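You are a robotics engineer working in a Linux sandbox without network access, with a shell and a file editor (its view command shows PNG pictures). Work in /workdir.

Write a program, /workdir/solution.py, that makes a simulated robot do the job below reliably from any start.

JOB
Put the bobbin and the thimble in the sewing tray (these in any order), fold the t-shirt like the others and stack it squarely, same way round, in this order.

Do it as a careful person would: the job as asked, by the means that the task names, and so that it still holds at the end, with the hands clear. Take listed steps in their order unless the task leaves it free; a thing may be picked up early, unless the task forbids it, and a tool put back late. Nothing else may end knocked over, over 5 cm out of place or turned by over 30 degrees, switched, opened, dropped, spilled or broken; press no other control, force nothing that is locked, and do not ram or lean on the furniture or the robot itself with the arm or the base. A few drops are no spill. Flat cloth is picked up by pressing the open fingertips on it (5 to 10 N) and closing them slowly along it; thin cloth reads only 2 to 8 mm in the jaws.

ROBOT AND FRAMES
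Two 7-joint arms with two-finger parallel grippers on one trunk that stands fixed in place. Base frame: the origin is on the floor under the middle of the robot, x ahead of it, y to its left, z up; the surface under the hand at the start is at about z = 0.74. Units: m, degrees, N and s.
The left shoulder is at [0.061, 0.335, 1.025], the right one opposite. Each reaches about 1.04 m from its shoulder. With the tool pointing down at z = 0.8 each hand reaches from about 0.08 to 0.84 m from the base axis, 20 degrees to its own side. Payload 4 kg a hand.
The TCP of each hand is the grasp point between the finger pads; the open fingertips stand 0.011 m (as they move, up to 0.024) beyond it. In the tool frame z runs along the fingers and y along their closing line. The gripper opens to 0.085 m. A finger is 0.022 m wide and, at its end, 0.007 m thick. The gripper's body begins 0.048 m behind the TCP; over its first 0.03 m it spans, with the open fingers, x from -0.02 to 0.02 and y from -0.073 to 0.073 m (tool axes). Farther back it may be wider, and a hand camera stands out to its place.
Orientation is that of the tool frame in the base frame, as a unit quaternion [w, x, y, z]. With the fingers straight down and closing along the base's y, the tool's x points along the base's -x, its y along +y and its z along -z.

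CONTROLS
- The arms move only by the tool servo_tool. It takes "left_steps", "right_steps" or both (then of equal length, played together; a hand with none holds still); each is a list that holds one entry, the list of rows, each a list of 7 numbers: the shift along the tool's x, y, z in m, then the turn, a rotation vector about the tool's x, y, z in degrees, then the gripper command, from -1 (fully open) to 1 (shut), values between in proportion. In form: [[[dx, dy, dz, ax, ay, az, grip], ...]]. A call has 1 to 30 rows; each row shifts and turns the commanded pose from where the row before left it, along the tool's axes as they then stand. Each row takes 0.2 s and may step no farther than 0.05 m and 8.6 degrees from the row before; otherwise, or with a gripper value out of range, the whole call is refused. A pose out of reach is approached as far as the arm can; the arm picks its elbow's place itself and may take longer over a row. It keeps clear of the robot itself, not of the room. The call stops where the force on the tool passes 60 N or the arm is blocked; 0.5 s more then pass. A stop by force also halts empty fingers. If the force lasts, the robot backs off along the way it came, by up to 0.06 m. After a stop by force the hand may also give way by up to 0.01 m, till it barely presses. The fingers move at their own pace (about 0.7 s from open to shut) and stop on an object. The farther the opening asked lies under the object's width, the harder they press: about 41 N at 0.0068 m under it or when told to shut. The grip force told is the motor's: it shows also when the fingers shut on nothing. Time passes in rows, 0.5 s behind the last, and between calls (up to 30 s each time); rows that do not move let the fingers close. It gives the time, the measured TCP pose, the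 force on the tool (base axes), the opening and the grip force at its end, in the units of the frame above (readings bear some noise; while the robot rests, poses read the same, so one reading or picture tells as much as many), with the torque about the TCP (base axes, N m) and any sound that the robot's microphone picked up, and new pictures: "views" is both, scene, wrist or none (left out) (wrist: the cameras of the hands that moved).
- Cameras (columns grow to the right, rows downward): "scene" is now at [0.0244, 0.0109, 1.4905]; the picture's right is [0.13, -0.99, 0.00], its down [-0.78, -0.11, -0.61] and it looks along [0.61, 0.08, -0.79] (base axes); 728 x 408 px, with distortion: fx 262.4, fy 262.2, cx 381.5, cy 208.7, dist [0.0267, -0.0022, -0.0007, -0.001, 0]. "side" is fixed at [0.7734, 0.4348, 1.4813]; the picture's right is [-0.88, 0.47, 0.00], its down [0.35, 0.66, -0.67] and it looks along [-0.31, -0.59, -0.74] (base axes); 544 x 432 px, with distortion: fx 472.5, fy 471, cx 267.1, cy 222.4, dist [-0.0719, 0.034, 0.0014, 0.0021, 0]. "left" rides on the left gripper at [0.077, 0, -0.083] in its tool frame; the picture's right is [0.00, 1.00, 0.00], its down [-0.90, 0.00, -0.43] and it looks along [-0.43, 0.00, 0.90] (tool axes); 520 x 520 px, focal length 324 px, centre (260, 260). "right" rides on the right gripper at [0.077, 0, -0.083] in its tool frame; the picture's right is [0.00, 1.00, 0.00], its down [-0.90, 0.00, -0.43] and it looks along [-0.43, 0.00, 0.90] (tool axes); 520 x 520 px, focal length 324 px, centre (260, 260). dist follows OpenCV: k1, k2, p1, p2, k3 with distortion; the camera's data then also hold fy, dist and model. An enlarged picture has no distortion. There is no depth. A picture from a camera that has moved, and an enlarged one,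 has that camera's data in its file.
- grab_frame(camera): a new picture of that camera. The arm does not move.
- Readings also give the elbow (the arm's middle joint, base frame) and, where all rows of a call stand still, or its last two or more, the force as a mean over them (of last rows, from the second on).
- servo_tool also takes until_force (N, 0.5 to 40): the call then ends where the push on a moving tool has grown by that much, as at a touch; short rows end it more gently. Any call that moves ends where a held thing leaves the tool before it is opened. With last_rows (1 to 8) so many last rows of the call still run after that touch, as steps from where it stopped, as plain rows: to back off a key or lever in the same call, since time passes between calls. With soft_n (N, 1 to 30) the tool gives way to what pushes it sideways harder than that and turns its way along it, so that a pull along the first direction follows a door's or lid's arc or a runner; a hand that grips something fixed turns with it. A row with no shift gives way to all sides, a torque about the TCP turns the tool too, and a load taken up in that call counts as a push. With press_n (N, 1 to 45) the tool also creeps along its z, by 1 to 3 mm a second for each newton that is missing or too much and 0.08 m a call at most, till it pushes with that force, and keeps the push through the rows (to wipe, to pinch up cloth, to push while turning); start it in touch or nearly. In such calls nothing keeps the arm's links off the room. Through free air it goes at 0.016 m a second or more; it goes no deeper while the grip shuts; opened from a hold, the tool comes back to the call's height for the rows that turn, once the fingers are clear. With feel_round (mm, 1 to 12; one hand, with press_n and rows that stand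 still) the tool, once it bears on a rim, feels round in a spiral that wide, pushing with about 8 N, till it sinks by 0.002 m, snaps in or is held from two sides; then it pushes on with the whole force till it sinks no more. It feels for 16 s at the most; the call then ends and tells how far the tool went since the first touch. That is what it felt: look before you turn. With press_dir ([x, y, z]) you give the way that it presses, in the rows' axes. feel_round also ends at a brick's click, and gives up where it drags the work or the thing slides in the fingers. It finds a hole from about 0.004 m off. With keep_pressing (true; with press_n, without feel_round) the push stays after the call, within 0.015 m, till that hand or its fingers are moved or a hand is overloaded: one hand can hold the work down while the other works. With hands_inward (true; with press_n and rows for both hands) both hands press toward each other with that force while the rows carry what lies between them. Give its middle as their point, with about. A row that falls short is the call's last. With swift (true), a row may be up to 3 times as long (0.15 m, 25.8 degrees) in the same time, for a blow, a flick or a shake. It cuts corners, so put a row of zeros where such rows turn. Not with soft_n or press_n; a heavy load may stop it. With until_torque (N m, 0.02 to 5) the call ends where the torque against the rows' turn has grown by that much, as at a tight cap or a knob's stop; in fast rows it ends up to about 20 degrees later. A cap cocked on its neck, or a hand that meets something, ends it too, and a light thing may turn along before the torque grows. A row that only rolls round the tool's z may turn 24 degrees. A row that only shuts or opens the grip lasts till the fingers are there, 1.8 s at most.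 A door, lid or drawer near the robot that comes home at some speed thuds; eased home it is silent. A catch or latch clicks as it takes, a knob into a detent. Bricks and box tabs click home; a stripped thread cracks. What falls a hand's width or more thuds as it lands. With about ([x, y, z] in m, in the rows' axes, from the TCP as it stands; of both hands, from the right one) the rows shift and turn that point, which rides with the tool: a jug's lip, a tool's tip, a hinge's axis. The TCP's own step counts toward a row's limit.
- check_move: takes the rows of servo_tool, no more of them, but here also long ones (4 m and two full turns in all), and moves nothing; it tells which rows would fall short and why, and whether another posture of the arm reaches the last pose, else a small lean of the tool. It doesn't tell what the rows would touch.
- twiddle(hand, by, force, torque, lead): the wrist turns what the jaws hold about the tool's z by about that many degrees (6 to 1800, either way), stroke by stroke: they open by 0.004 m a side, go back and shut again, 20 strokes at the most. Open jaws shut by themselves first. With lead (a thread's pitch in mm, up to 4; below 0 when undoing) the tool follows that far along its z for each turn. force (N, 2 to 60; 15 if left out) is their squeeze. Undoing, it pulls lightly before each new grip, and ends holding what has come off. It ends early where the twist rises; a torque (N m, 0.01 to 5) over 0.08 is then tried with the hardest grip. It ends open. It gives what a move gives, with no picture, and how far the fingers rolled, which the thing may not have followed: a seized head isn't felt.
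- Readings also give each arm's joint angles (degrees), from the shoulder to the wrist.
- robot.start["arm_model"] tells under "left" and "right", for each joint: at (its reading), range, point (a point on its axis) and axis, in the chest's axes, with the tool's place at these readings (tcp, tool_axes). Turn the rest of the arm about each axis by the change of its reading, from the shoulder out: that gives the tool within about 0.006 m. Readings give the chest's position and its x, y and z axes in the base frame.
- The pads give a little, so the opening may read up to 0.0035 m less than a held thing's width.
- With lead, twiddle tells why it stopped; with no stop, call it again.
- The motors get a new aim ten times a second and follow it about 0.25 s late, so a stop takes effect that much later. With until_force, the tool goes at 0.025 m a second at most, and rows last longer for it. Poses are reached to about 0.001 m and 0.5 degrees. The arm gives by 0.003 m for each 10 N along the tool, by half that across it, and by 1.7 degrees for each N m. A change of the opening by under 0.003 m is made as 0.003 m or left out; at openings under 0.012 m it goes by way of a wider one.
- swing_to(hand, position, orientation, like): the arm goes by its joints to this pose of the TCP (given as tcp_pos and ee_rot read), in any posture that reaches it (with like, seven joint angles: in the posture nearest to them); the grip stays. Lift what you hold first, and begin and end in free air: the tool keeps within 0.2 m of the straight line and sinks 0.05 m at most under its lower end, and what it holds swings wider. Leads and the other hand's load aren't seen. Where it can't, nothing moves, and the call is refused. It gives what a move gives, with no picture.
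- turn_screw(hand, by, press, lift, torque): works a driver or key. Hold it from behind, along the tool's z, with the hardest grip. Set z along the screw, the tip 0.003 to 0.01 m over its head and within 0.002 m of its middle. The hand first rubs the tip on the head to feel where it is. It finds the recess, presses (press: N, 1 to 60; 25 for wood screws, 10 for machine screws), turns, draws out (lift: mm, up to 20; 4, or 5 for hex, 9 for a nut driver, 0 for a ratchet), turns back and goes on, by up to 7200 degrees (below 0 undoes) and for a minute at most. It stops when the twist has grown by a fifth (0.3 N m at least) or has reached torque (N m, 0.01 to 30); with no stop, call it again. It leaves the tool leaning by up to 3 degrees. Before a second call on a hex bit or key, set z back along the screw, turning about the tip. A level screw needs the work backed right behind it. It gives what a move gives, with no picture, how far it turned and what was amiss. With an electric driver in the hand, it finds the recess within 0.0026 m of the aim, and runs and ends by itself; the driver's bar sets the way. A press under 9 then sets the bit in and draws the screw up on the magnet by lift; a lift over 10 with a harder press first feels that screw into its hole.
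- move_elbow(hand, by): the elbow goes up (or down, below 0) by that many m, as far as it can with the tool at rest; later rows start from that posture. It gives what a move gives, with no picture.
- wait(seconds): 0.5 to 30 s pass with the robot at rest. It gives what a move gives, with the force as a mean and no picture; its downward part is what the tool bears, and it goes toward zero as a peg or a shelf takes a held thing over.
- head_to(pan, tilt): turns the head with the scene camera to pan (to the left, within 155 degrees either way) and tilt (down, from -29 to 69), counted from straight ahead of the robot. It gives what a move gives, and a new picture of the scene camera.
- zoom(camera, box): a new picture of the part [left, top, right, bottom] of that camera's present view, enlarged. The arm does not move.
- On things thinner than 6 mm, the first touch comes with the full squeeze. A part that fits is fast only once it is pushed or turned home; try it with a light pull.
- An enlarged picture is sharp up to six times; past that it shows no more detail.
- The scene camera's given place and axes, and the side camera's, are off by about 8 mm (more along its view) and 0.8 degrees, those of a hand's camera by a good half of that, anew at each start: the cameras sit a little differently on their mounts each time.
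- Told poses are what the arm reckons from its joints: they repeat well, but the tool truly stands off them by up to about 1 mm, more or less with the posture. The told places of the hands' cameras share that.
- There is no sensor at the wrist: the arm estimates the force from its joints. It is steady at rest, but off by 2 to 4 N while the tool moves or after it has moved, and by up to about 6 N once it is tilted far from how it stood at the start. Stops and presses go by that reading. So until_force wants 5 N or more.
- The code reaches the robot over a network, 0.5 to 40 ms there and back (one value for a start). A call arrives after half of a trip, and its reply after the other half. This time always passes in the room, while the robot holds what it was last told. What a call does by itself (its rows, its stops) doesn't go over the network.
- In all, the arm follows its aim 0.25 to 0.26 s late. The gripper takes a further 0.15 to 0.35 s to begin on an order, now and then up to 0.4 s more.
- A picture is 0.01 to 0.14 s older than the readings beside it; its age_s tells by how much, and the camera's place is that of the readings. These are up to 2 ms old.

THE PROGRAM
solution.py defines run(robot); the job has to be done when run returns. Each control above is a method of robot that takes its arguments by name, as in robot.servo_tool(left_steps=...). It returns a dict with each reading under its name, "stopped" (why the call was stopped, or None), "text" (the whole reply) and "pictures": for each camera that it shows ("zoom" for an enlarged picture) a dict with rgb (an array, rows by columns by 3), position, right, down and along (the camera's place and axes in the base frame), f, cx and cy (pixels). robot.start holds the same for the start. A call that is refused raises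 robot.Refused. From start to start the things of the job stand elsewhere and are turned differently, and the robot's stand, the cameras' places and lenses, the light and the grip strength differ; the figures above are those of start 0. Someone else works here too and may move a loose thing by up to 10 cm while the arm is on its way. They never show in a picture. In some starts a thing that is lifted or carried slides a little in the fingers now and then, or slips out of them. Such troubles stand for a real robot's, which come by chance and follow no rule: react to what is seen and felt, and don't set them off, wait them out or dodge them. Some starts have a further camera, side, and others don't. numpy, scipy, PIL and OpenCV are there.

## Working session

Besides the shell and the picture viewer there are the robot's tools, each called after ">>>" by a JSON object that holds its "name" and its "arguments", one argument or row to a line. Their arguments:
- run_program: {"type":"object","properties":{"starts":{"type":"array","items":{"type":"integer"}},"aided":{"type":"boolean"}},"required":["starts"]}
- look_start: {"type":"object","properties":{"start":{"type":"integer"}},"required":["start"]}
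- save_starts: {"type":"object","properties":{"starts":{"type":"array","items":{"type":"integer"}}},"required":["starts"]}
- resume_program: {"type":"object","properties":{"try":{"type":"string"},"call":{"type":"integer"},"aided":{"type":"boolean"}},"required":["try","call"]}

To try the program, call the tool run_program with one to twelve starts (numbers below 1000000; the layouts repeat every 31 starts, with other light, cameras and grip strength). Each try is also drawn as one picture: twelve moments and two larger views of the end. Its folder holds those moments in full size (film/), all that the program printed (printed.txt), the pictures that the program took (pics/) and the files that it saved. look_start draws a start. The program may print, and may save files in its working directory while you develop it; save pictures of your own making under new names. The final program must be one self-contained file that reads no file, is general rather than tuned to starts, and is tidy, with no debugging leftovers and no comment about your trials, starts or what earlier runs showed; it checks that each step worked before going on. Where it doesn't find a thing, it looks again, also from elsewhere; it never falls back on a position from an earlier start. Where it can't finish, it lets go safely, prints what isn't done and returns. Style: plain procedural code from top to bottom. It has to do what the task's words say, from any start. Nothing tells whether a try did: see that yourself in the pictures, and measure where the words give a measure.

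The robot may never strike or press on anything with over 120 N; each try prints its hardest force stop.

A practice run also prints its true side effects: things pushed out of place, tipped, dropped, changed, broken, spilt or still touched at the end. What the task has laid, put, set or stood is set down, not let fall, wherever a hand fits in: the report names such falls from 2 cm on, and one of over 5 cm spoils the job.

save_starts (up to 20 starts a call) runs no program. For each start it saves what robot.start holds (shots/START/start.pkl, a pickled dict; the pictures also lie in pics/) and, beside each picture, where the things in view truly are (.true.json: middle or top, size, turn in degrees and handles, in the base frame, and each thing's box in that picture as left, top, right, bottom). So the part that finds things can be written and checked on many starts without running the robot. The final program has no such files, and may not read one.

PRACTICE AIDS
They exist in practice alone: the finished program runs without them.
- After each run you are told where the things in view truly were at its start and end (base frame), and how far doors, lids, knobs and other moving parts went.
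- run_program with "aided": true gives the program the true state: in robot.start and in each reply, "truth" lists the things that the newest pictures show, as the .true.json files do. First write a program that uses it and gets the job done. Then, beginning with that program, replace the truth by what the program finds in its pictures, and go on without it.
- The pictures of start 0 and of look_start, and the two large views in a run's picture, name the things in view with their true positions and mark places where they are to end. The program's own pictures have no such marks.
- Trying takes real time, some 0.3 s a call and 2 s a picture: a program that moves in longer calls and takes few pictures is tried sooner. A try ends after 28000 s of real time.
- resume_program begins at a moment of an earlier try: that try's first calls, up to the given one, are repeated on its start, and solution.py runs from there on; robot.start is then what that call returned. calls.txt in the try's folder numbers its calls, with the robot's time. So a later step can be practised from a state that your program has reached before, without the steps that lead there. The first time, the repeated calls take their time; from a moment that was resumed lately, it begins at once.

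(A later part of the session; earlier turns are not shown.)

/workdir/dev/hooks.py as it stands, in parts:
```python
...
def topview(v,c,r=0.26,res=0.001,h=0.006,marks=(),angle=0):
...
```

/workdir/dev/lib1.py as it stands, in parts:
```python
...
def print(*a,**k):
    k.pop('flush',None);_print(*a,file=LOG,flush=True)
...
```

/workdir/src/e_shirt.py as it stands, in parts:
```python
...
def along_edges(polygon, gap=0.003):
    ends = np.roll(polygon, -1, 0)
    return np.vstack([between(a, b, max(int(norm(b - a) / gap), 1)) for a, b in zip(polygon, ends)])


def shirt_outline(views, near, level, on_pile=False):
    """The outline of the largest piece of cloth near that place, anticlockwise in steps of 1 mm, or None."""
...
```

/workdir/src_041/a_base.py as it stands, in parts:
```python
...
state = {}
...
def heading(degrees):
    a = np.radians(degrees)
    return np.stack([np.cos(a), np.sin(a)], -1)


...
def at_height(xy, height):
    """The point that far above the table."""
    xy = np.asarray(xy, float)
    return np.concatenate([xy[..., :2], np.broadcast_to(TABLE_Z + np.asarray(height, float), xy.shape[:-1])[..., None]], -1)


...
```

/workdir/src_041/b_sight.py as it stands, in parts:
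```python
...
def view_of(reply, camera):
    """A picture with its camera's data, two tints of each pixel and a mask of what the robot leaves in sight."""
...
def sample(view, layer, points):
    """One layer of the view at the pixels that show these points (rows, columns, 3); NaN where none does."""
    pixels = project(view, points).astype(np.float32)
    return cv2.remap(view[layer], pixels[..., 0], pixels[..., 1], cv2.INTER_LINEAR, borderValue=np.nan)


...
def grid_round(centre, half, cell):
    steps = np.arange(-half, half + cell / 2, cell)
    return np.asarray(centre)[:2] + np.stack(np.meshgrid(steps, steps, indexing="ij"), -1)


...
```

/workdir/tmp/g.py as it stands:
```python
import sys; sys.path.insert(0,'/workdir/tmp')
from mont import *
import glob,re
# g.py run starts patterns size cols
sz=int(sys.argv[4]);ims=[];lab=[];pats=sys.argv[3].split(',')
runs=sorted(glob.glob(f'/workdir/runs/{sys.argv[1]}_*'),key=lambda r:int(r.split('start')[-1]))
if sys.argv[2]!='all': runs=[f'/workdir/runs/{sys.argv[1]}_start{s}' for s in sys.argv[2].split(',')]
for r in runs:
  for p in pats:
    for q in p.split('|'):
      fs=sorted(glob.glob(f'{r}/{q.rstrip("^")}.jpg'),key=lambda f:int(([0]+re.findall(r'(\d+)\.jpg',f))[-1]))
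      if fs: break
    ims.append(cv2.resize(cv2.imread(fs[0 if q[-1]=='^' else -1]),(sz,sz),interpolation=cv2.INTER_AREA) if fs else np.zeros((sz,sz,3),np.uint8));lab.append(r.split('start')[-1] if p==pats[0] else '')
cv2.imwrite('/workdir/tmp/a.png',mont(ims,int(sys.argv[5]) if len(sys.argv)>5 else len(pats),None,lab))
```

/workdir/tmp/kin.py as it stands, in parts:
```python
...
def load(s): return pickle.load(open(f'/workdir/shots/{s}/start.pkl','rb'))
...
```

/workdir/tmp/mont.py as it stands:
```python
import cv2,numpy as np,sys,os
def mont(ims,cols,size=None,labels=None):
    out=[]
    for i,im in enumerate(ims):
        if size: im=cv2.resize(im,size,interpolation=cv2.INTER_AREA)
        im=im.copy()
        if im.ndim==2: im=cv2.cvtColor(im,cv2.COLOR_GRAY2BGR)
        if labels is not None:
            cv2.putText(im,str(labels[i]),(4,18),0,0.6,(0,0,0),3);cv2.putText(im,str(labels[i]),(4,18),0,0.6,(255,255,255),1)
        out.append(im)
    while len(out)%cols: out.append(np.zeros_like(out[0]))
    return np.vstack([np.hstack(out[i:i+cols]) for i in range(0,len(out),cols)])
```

View /workdir/tmp/a.png

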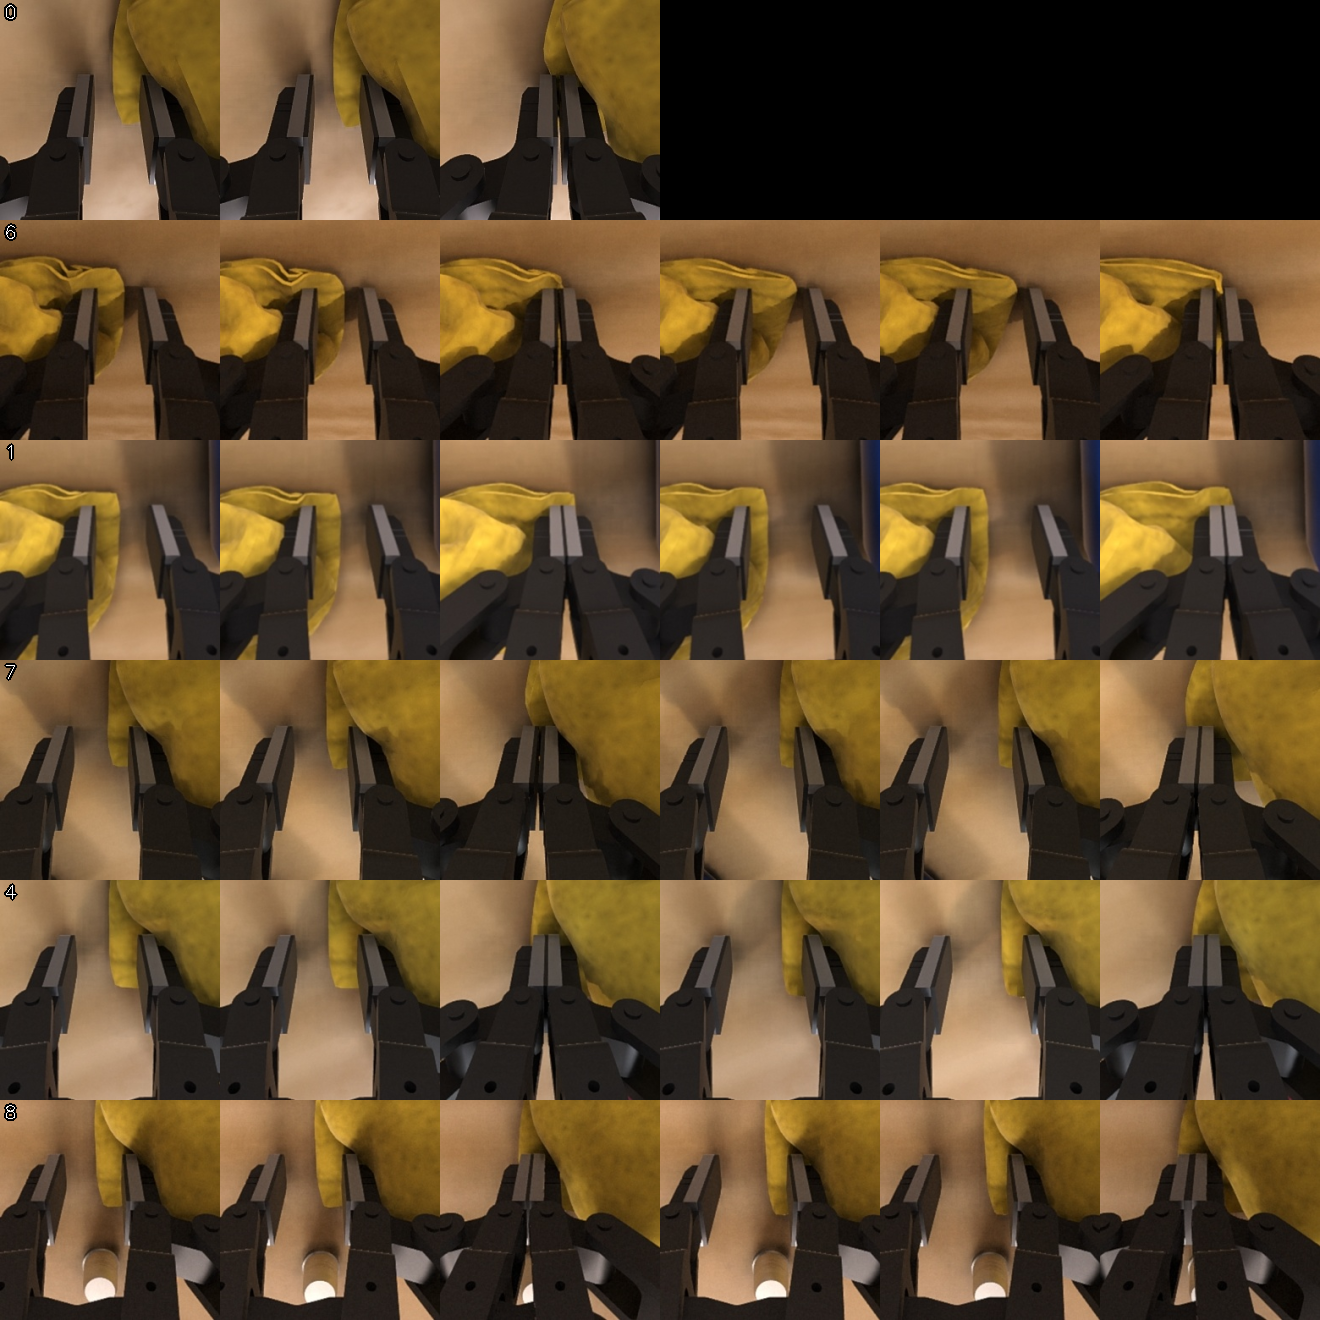

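```bash
cd /workdir; ls runs/042_start1/pics | tail -32 | tr '\n' ' '; sed -n 28,48p runs/042_start1/calls.txt | cut -c1-150; awk '{print $1,$9,$10,$11,$12,$13,$14,$15,$16,$17}' runs/042_start1/joints.txt | sed -n 24,40p
```

```text
028_right.json 028_right.png 032_right.json 032_right.png 036_right.json 036_right.png 041_right.json 041_right.png 044_right.json 044_right.png 051_left.json 051_left.png 053_left.json 053_left.png 055_left.json 055_left.png 059_left.json 059_left.png 061_left.json 061_left.png 063_left.json 063_left.png 067_left.json 067_left.png 069_left.json 069_left.png 071_left.json 071_left.png 079_right.json 079_right.png 083_right.json 083_right.png 28 71.1 s servo_tool
29 78.0 s swing_to
30 83.3 s swing_to
31 84.0 s servo_tool
32 84.8 s swing_to
33 87.3 s swing_to
34 88.0 s servo_tool
35 95.5 s swing_to
36 104.1 s swing_to
37 105.6 s servo_tool
38 106.9 s servo_tool
39 106.9 s grab_frame
40 107.9 s servo_tool
41 107.9 s grab_frame
42 109.0 s servo_tool
43 109.0 s grab_frame
44 110.6 s servo_tool
45 111.7 s servo_tool
46 111.7 s grab_frame
47 112.6 s servo_tool
48 112.7 s grab_frame
66.2 [0.381 0.441 1.044] [ 0. 2. -0.] 0.0853 [
66.9 [0.381 0.441 1.044] [ 0. 2. -0.] 0.0853 [
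67.8 [0.381 0.441 1.044] [ 0. 2. -0.] 0.0853 [
70.3 [0.381 0.441 1.044] [-1. 4. -1.] 0.0853 [ -8.
71.1 [0.381 0.441 1.044] [-1. 4. -1.] 0.0853 [ -8.
78.0 [0.379 0.448 1.044] [-0. 2. -1.] 0.0853 [ -8.
83.3 [0.379 0.448 1.044] [-1. 2. -1.] 0.0853 [ -2.
84.0 [0.379 0.448 1.044] [-1. 2. -1.] 0.0853 [ -2.
84.8 [0.379 0.448 1.044] [-1. 2. -1.] 0.0853 [ -2.
87.3 [0.379 0.448 1.044] [-1. 3. -1.] 0.0853 [30. 44.
88.0 [0.379 0.448 1.044] [-1. 3. -1.] 0.0853 [30. 44.
95.5 [0.379 0.448 1.044] [-2. 3. -0.] 0.0853 [25. 28.
104.1 155.] [0.56 0.045 0.874] [-2. 2. -2.] 0.0853 [25.
105.6 155.] [0.56 0.045 0.874] [-2. 2. -2.] 0.0248 [25.
106.9 158.] [0.562 0.048 0.769] [-2. 1. 0.] 0.0248 [25.
107.9 158.] [0.562 0.047 0.767] [-4. 2. 6.] 0.0248 [25.
109.0 159.] [0.563 0.046 0.767] [0. 2. 5.] 0 [25.
```

```bash
cd /workdir; cat > tmp/edge.py <<'E'
import os,sys,glob,json,pickle;os.environ['DRY']='1'
sys.path.insert(0,'/workdir');from solution import *
sys.path.insert(0,'/workdir/tmp');from mont import mont
ims=[]
for s in sys.argv[2].split(','):
    d=f'/workdir/runs/{sys.argv[1]}_start{s}';st=pickle.load(open(d+'/state.pkl','rb'))[0];state.update(st)
    fs=sorted(glob.glob(d+'/pics/*.png'));log=open(d+'/log.txt').read()
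    p=np.array(re.search(r'pinch left \[(.*?)\]',log).group(1).split(),float) if (re:=__import__('re')) else 0
    def V(f):
        j=json.load(open(f[:-3]+'json'));cam=f.split('_')[-1][:-4];j['rgb']=cv2.imread(f)[...,::-1].copy()
        if 'f' not in j: print(j.keys())
        return view_of({'pictures':{cam:j},'left_joint angles':st['rest']['left'][1],'right_joint angles':st['rest']['right'][1]},cam)
    import json
    z=[json.load(open(f[:-3]+'json')) for f in fs];k=[i for i,f in enumerate(fs) if f.endswith('left.png') and z[i]['position'][2]<0.88][0]
    out=None
    for i in(k-2,k-1,k):
        v=V(fs[i]);v['bright'][:]=1
        o=shirt_outline([V(fs[i])],p[:2],0.003) if i<k else None
        out=o if i<k else out
        marks=[(out,(255,0,0))]+[(p[:2],(0,0,255))]
        if i==k-2: first=o
        else: marks.append((first,(0,255,0)))
        ims.append(topview([v],p[:2],0.04,0.00025,0.003,marks))
cv2.imwrite('/workdir/tmp/a.png',mont(ims,3,None,['']*len(ims)))
E
cat runs/042_start1/pics/051_left.json | head -c 600; python3 tmp/edge.py 042 1,6,4,7
```

```text
{"position": [0.4807, 0.0629, 0.8461], "right": [0.1869, 0.9824, 0.0046], "down": [0.8513, -0.1642, 0.4984], "along": [0.4905, -0.0891, -0.8669], "f": 323.5, "cx": 260.0, "cy": 260.0, "age_s": 0.089}
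```

View /workdir/tmp/a.png

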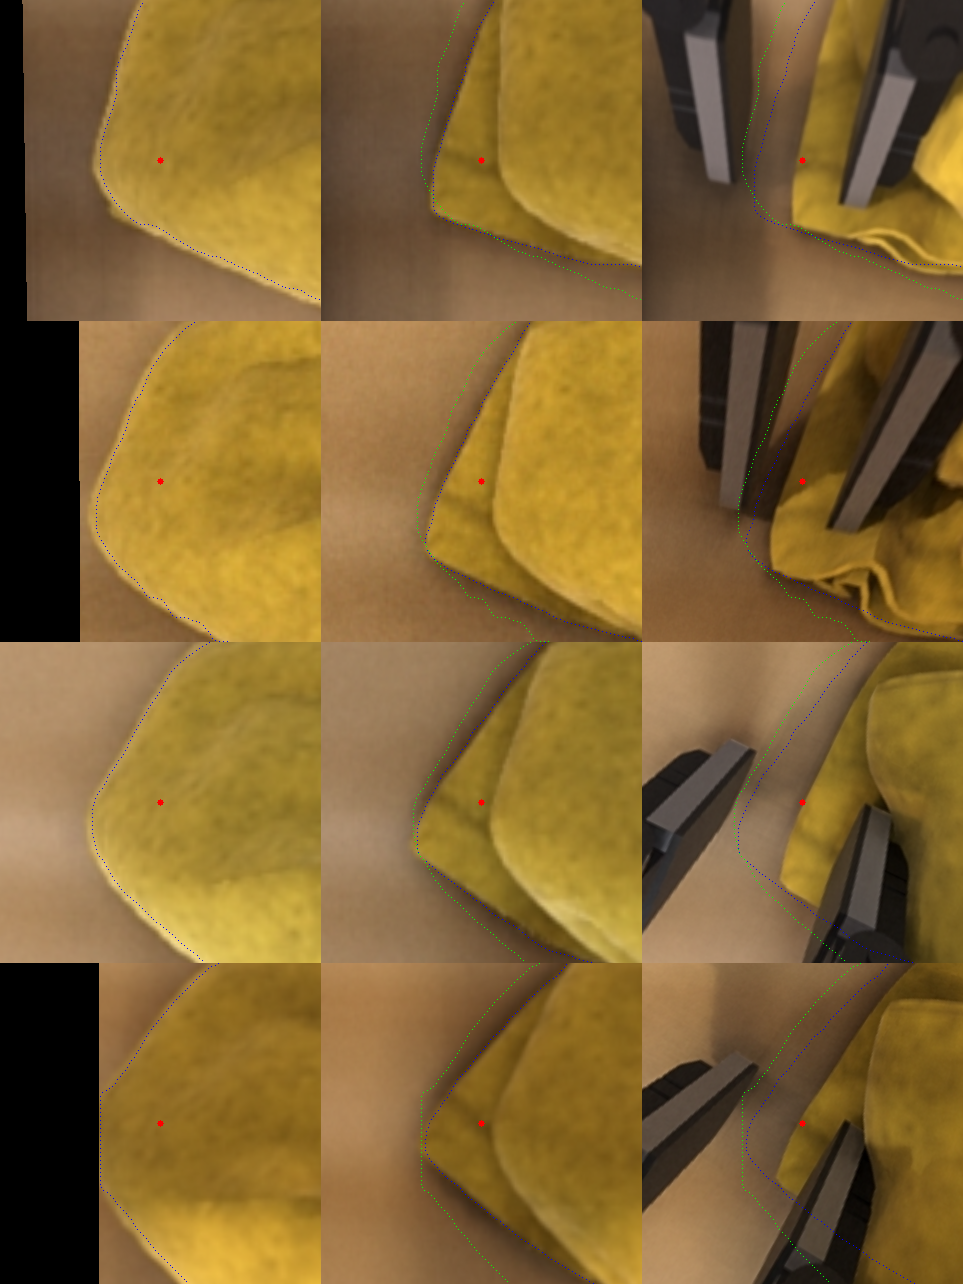

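```bash
cd /workdir; python3 tmp/g.py 042 0,5,6,9,13,16,17 'p02,p06|p03,side-1_*' 220 6; grep -E "carry|pinch|STOP" runs/042_start9/log.txt
```

```text
104 pinch left [  0.698   0.018   0.741 155.353  -3.349  -6.194] 0.0016 28.1
113 pinch right [   0.602   -0.108    0.743 -170.711   -1.904   -0.614] 0.0028 9.7
116 carry None (0 0.0028)
```

View /workdir/tmp/a.png

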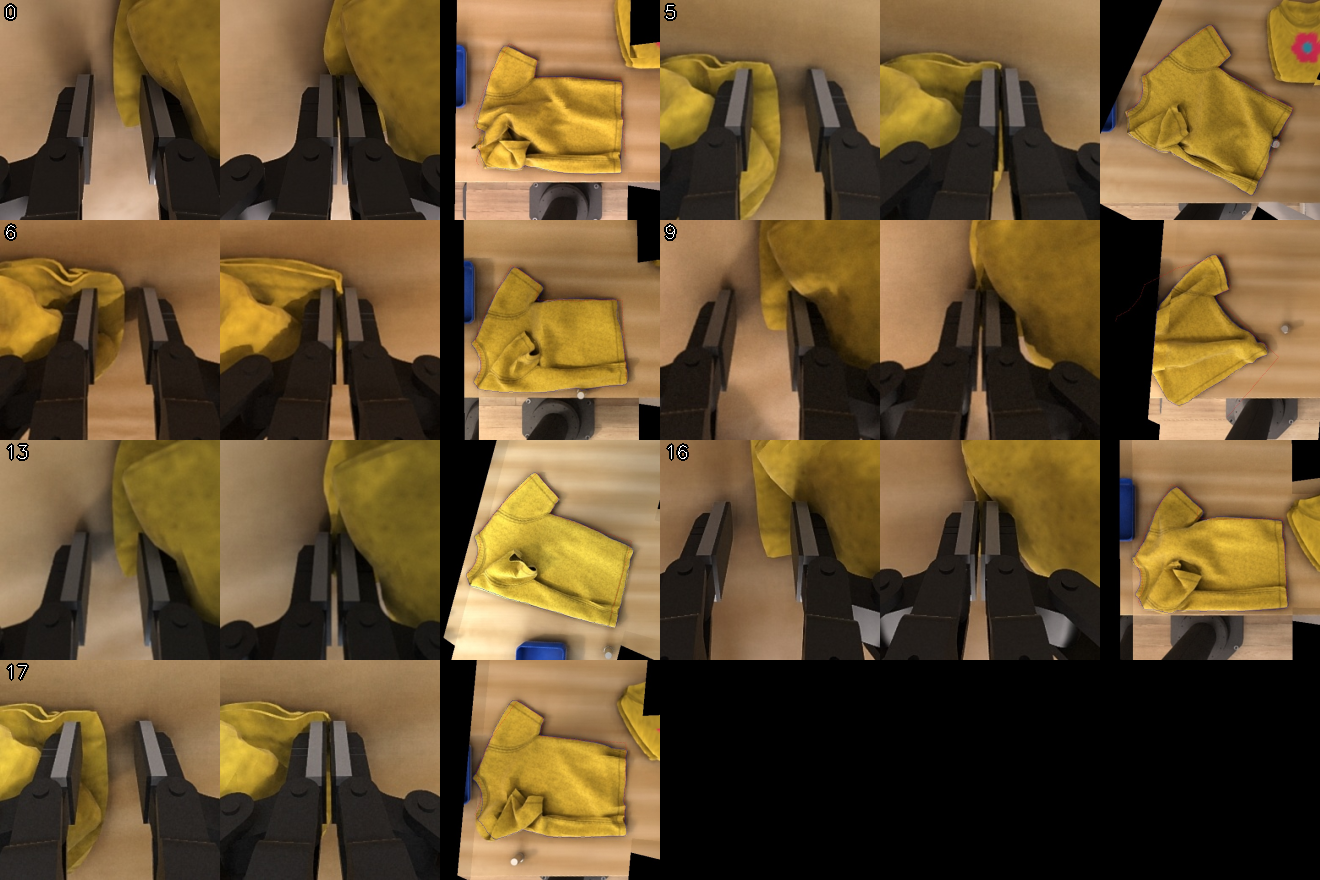

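```bash
cd /workdir; for d in 042_start9 041_start12; do t=$(grep -m1 "pinch left" runs/$d/log.txt | cut -d' ' -f1); sed -E 's/\[ +/[/g; s/ +/ /g' runs/$d/joints.txt | awk -v t=$t '$1>t-1 && $1<t+25 {print $1,$9,$10,$11,$15,"|",$23,$24,$25,$29}'; echo; done
```

```text
104.5 [0.699 0.021 0.765] 0.0016 | [0.57 -0.146 0.884] 0.0276
106.1 [0.698 0.02 0.769] 0.0012 | [0.601 -0.107 0.767] 0.0276
107.0 [0.698 0.02 0.769] 0.0012 | [0.601 -0.107 0.766] 0.028
112.6 [0.698 0.02 0.769] 0.0012 | [0.602 -0.108 0.766] 0.0028
116.5 [0.706 0.041 1.176] 0 | [0.729 -0.209 1.111] 0.0028
121.1 [0.302 -0.001 0.809] 0 | [0.366 -0.236 0.774] 0.0028
122.4 [0.302 -0.001 0.809] 0.02 | [0.366 -0.236 0.774] 0.0196
123.8 [0.302 -0.001 0.864] 0.02 | [0.365 -0.236 0.865] 0.0196
125.1 [0.302 -0.001 0.864] 0.06 | [0.365 -0.236 0.865] 0.0596

167.4 [0.625 -0.132 0.766] 0.0018 | [0.562 -0.331 0.885] 0.0283
169.0 [0.623 -0.129 0.768] 0.0018 | [0.576 -0.282 0.767] 0.0283
169.9 [0.623 -0.128 0.768] 0.0018 | [0.577 -0.283 0.766] 0.0283
171.1 [0.623 -0.128 0.768] 0.0018 | [0.577 -0.283 0.767] 0.0024
175.0 [0.702 -0.003 1.176] 0 | [0.745 -0.249 1.115] 0.0024
179.5 [0.303 -0.079 0.806] 0 | [0.383 -0.312 0.775] 0.0024
180.6 [0.303 -0.079 0.807] 0.0199 | [0.384 -0.312 0.775] 0.0203
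182.0 [0.303 -0.079 0.864] 0.0199 | [0.384 -0.312 0.864] 0.0203
183.3 [0.303 -0.079 0.864] 0.0598 | [0.384 -0.312 0.864] 0.0605
188.5 [0.38 0.445 1.044] 0.0598 | [0.384 -0.312 0.864] 0.0605
```

```bash
cd /workdir; cut -c1-170 runs/041_start11/log.txt | grep -vE "part |relief|hover" | tail -42; python3 tmp/g.py 041 11 'heap_*,side-1_*,side1_*,bundle_*^,bundle_*,mside03,mside05,mside07,pre,end' 260 5
```

```text
163     left (-15,1,1) (-15,0,-0) (-15,0,-0) (-15,0,-0) (-1,0,-2) (15,5,-6) (17,19,-16) (15,16,-13) (13,-18,12) (13,-5,3) (13,-1,1) (13,-7,2) (13,-18,6) (13,-32,12) (13,-
163     right (-158,0,-0) (-158,0,-0) (-158,0,-0) (-158,0,0) (-134,0,0) (-110,1,1) (-110,2,3) (-110,1,1) (-110,-0,0) (-110,-1,-0) (-110,-3,-1) (-110,-7,2) (-110,-19,7) (-
187 pinch left [  0.529  -0.018   0.742 -15.061   0.735  -0.56 ] 0.0016 38.5
191 pinch right [   0.453   -0.156    0.742 -158.437    0.252    0.515] 0.0024 38.4
196 carry None (0.0016 0.0024)
206 carry None (0.0016 0.0024)
209 carry None (0.0016 0.0024)
230 side-1 (([ 0.392 -0.222] 70.55) 0.004022 0.01251 [[-0.091 -0.096 -0.098 -0.099 -0.099 -0.099 -0.094] [ 0.119  0.119  0.121  0.124  0.182  0.204  0.143]]) top None
230 route side 33.67 {'left': 0, 'right': 0} real 432 (-54.45 -19.45)
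230     left (36,-4,-11) (36,-1,-1) (36,0,1) (36,-0,1) (36,0,-0) (36,-5,4) (35,-6,-6) (36,13,-24) (37,14,-6) (39,16,-5) (36,32,-2)
230     right (-285,-0,6) (-286,0,7) (-288,1,8) (-289,2,5) (-289,9,2) (-290,7,-9) (-289,14,-10) (-291,23,-28) (-288,23,-29) (-289,23,-25) (-294,27,-15)
261 pinch left [ 0.651 -0.063  0.743 35.747 -0.805 -0.862] 0.0029 38.9
265 pinch right [   0.5     -0.244    0.743 -289.405    1.608    5.072] 0.0024 38.6
269 carry None (0.0029 0.0024)
298 side1 (([ 0.392 -0.222] 70.55) [[-0.085 -0.088 -0.09  -0.089 -0.088 -0.089 -0.084] [ 0.077  0.08   0.082  0.08   0.077  0.075  0.072]]) top None
298 route hem 6.993 {'left': 1, 'right': 0} real 630 (211.2 251.2)
298     left (120,-1,-3) (121,0,-0) (119,1,4) (117,3,2) (120,4,3) (121,1,-10) (120,-5,-30) (119,-2,-27) (120,1,-23) (113,6,-23)
298     right (-200,-1,-1) (-200,-1,-1) (-201,-4,-2) (-199,-3,1) (-200,-4,2) (-199,-8,-9) (-200,-11,-28) (-201,-6,-23) (-199,-4,-20) (-185,1,-20)
335 pinch left [  0.333  -0.201   0.745 121.434   0.276  -0.68 ] 0.0032 38.6
339 pinch right [   0.443   -0.244    0.743 -199.      -2.844    1.057] 0.0032 39.1
343 carry None (0.0032 0.0032)
366 bundle ([ 0.437 -0.066] 70.42) 0.1557 0.1745 top None
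366 route first 12.72 {'right': 0} real 804 None
366     right (-234,6,42) (-200,18,51) (-200,17,51) (-197,4,23) (-199,-1,-0) (-183,0,-0) (-150,1,-0) (-118,1,-0) (-118,5,-2) (-118,9,-5) (-118,16,-8) (-118,17,-9) (-118,1
366 goal 3.797 ([ 0.479 -0.085] 126.3) 0
366 route slide 0 {'left': 0} real 808 None
366     left (70,0,0) (70,0,0) (89,0,0) (108,0,0) (126,0,0) (126,0,0)
390 slid ([ 0.002  0.    -0.001  0.24   0.205 -0.103])
412 bundle ([ 0.48  -0.087] 125.1) 0.1602 0.1723 top None
412 route stack 3.851 {'right': 0} real 892 None
412     right (-145,-25,36) (-145,-32,45) (-145,-32,45) (-145,-17,23) (-145,-2,0) (-139,-2,-0) (-129,-1,-1) (-118,0,-0) (-118,4,-2) (-118,14,-7) (-118,22,-12) (-118,17,-1
424 scooped 0.0064 [   0.455   -0.051    0.762 -144.867  -31.655   44.979]
426 carry None (0.0061)
427 carry None (0.0061)
430 carry None (0.0061)
432 carry None (0.0061)
436 carry None (0.0061)
437 carry None (0.0061)
439 carry None (0.0061)
455 END None real 1110
455 pat 0 {'right': 0}
488 END None real 1258
```

View /workdir/tmp/a.png

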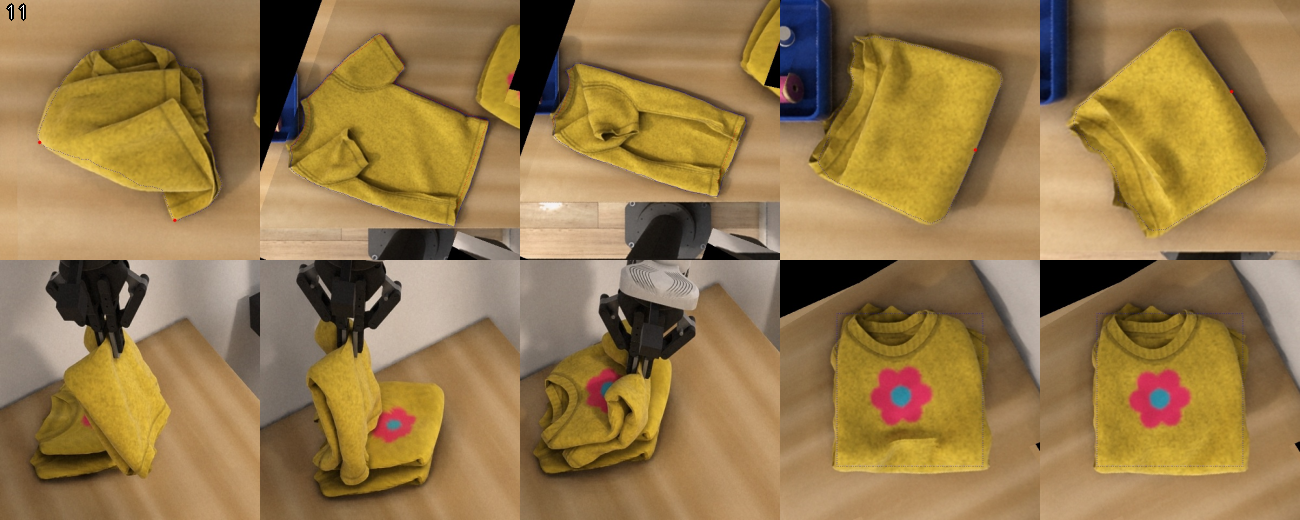

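```bash
cd /workdir; cat > tmp/pl.py <<'E'
import os,sys,glob,json,pickle;os.environ['DRY']='1'
sys.path.insert(0,'/workdir');from solution import *
sys.path.insert(0,'/workdir/tmp');from mont import mont
ims=[];lab=[]
d=f'/workdir/runs/{sys.argv[1]}';st=pickle.load(open(d+'/state.pkl','rb'))[0];state.update(st);c,a,size=state['pile']
box=along_edges(np.array([c+i*size[0]/2*heading(a)+j*size[1]/2*heading(a+90) for i,j in((1,1),(-1,1),(-1,-1),(1,-1))]),0.002)
for f in sorted(glob.glob(d+'/pics/*t.png')):
    j=json.load(open(f[:-3]+'json'));cam=f.split('_')[-1][:-4];j['rgb']=cv2.imread(f)[...,::-1].copy()
    v=view_of({'pictures':{cam:j},'left_joint angles':st['rest']['left'][1],'right_joint angles':st['rest']['right'][1]},cam)
    if np.isfinite(sample(v,'bright',at_height(grid_round(c,0.08,0.01),0.04))).mean()<0.25: continue
    ims.append(topview([v],c,0.14,0.28/200,0.036,[(box,(255,0,0))],a));lab.append(os.path.basename(f)[:3])
cv2.imwrite('/workdir/tmp/a.png',mont(ims,6,None,lab))
E
python3 tmp/pl.py 041_start11
```

```text
(no output)
```

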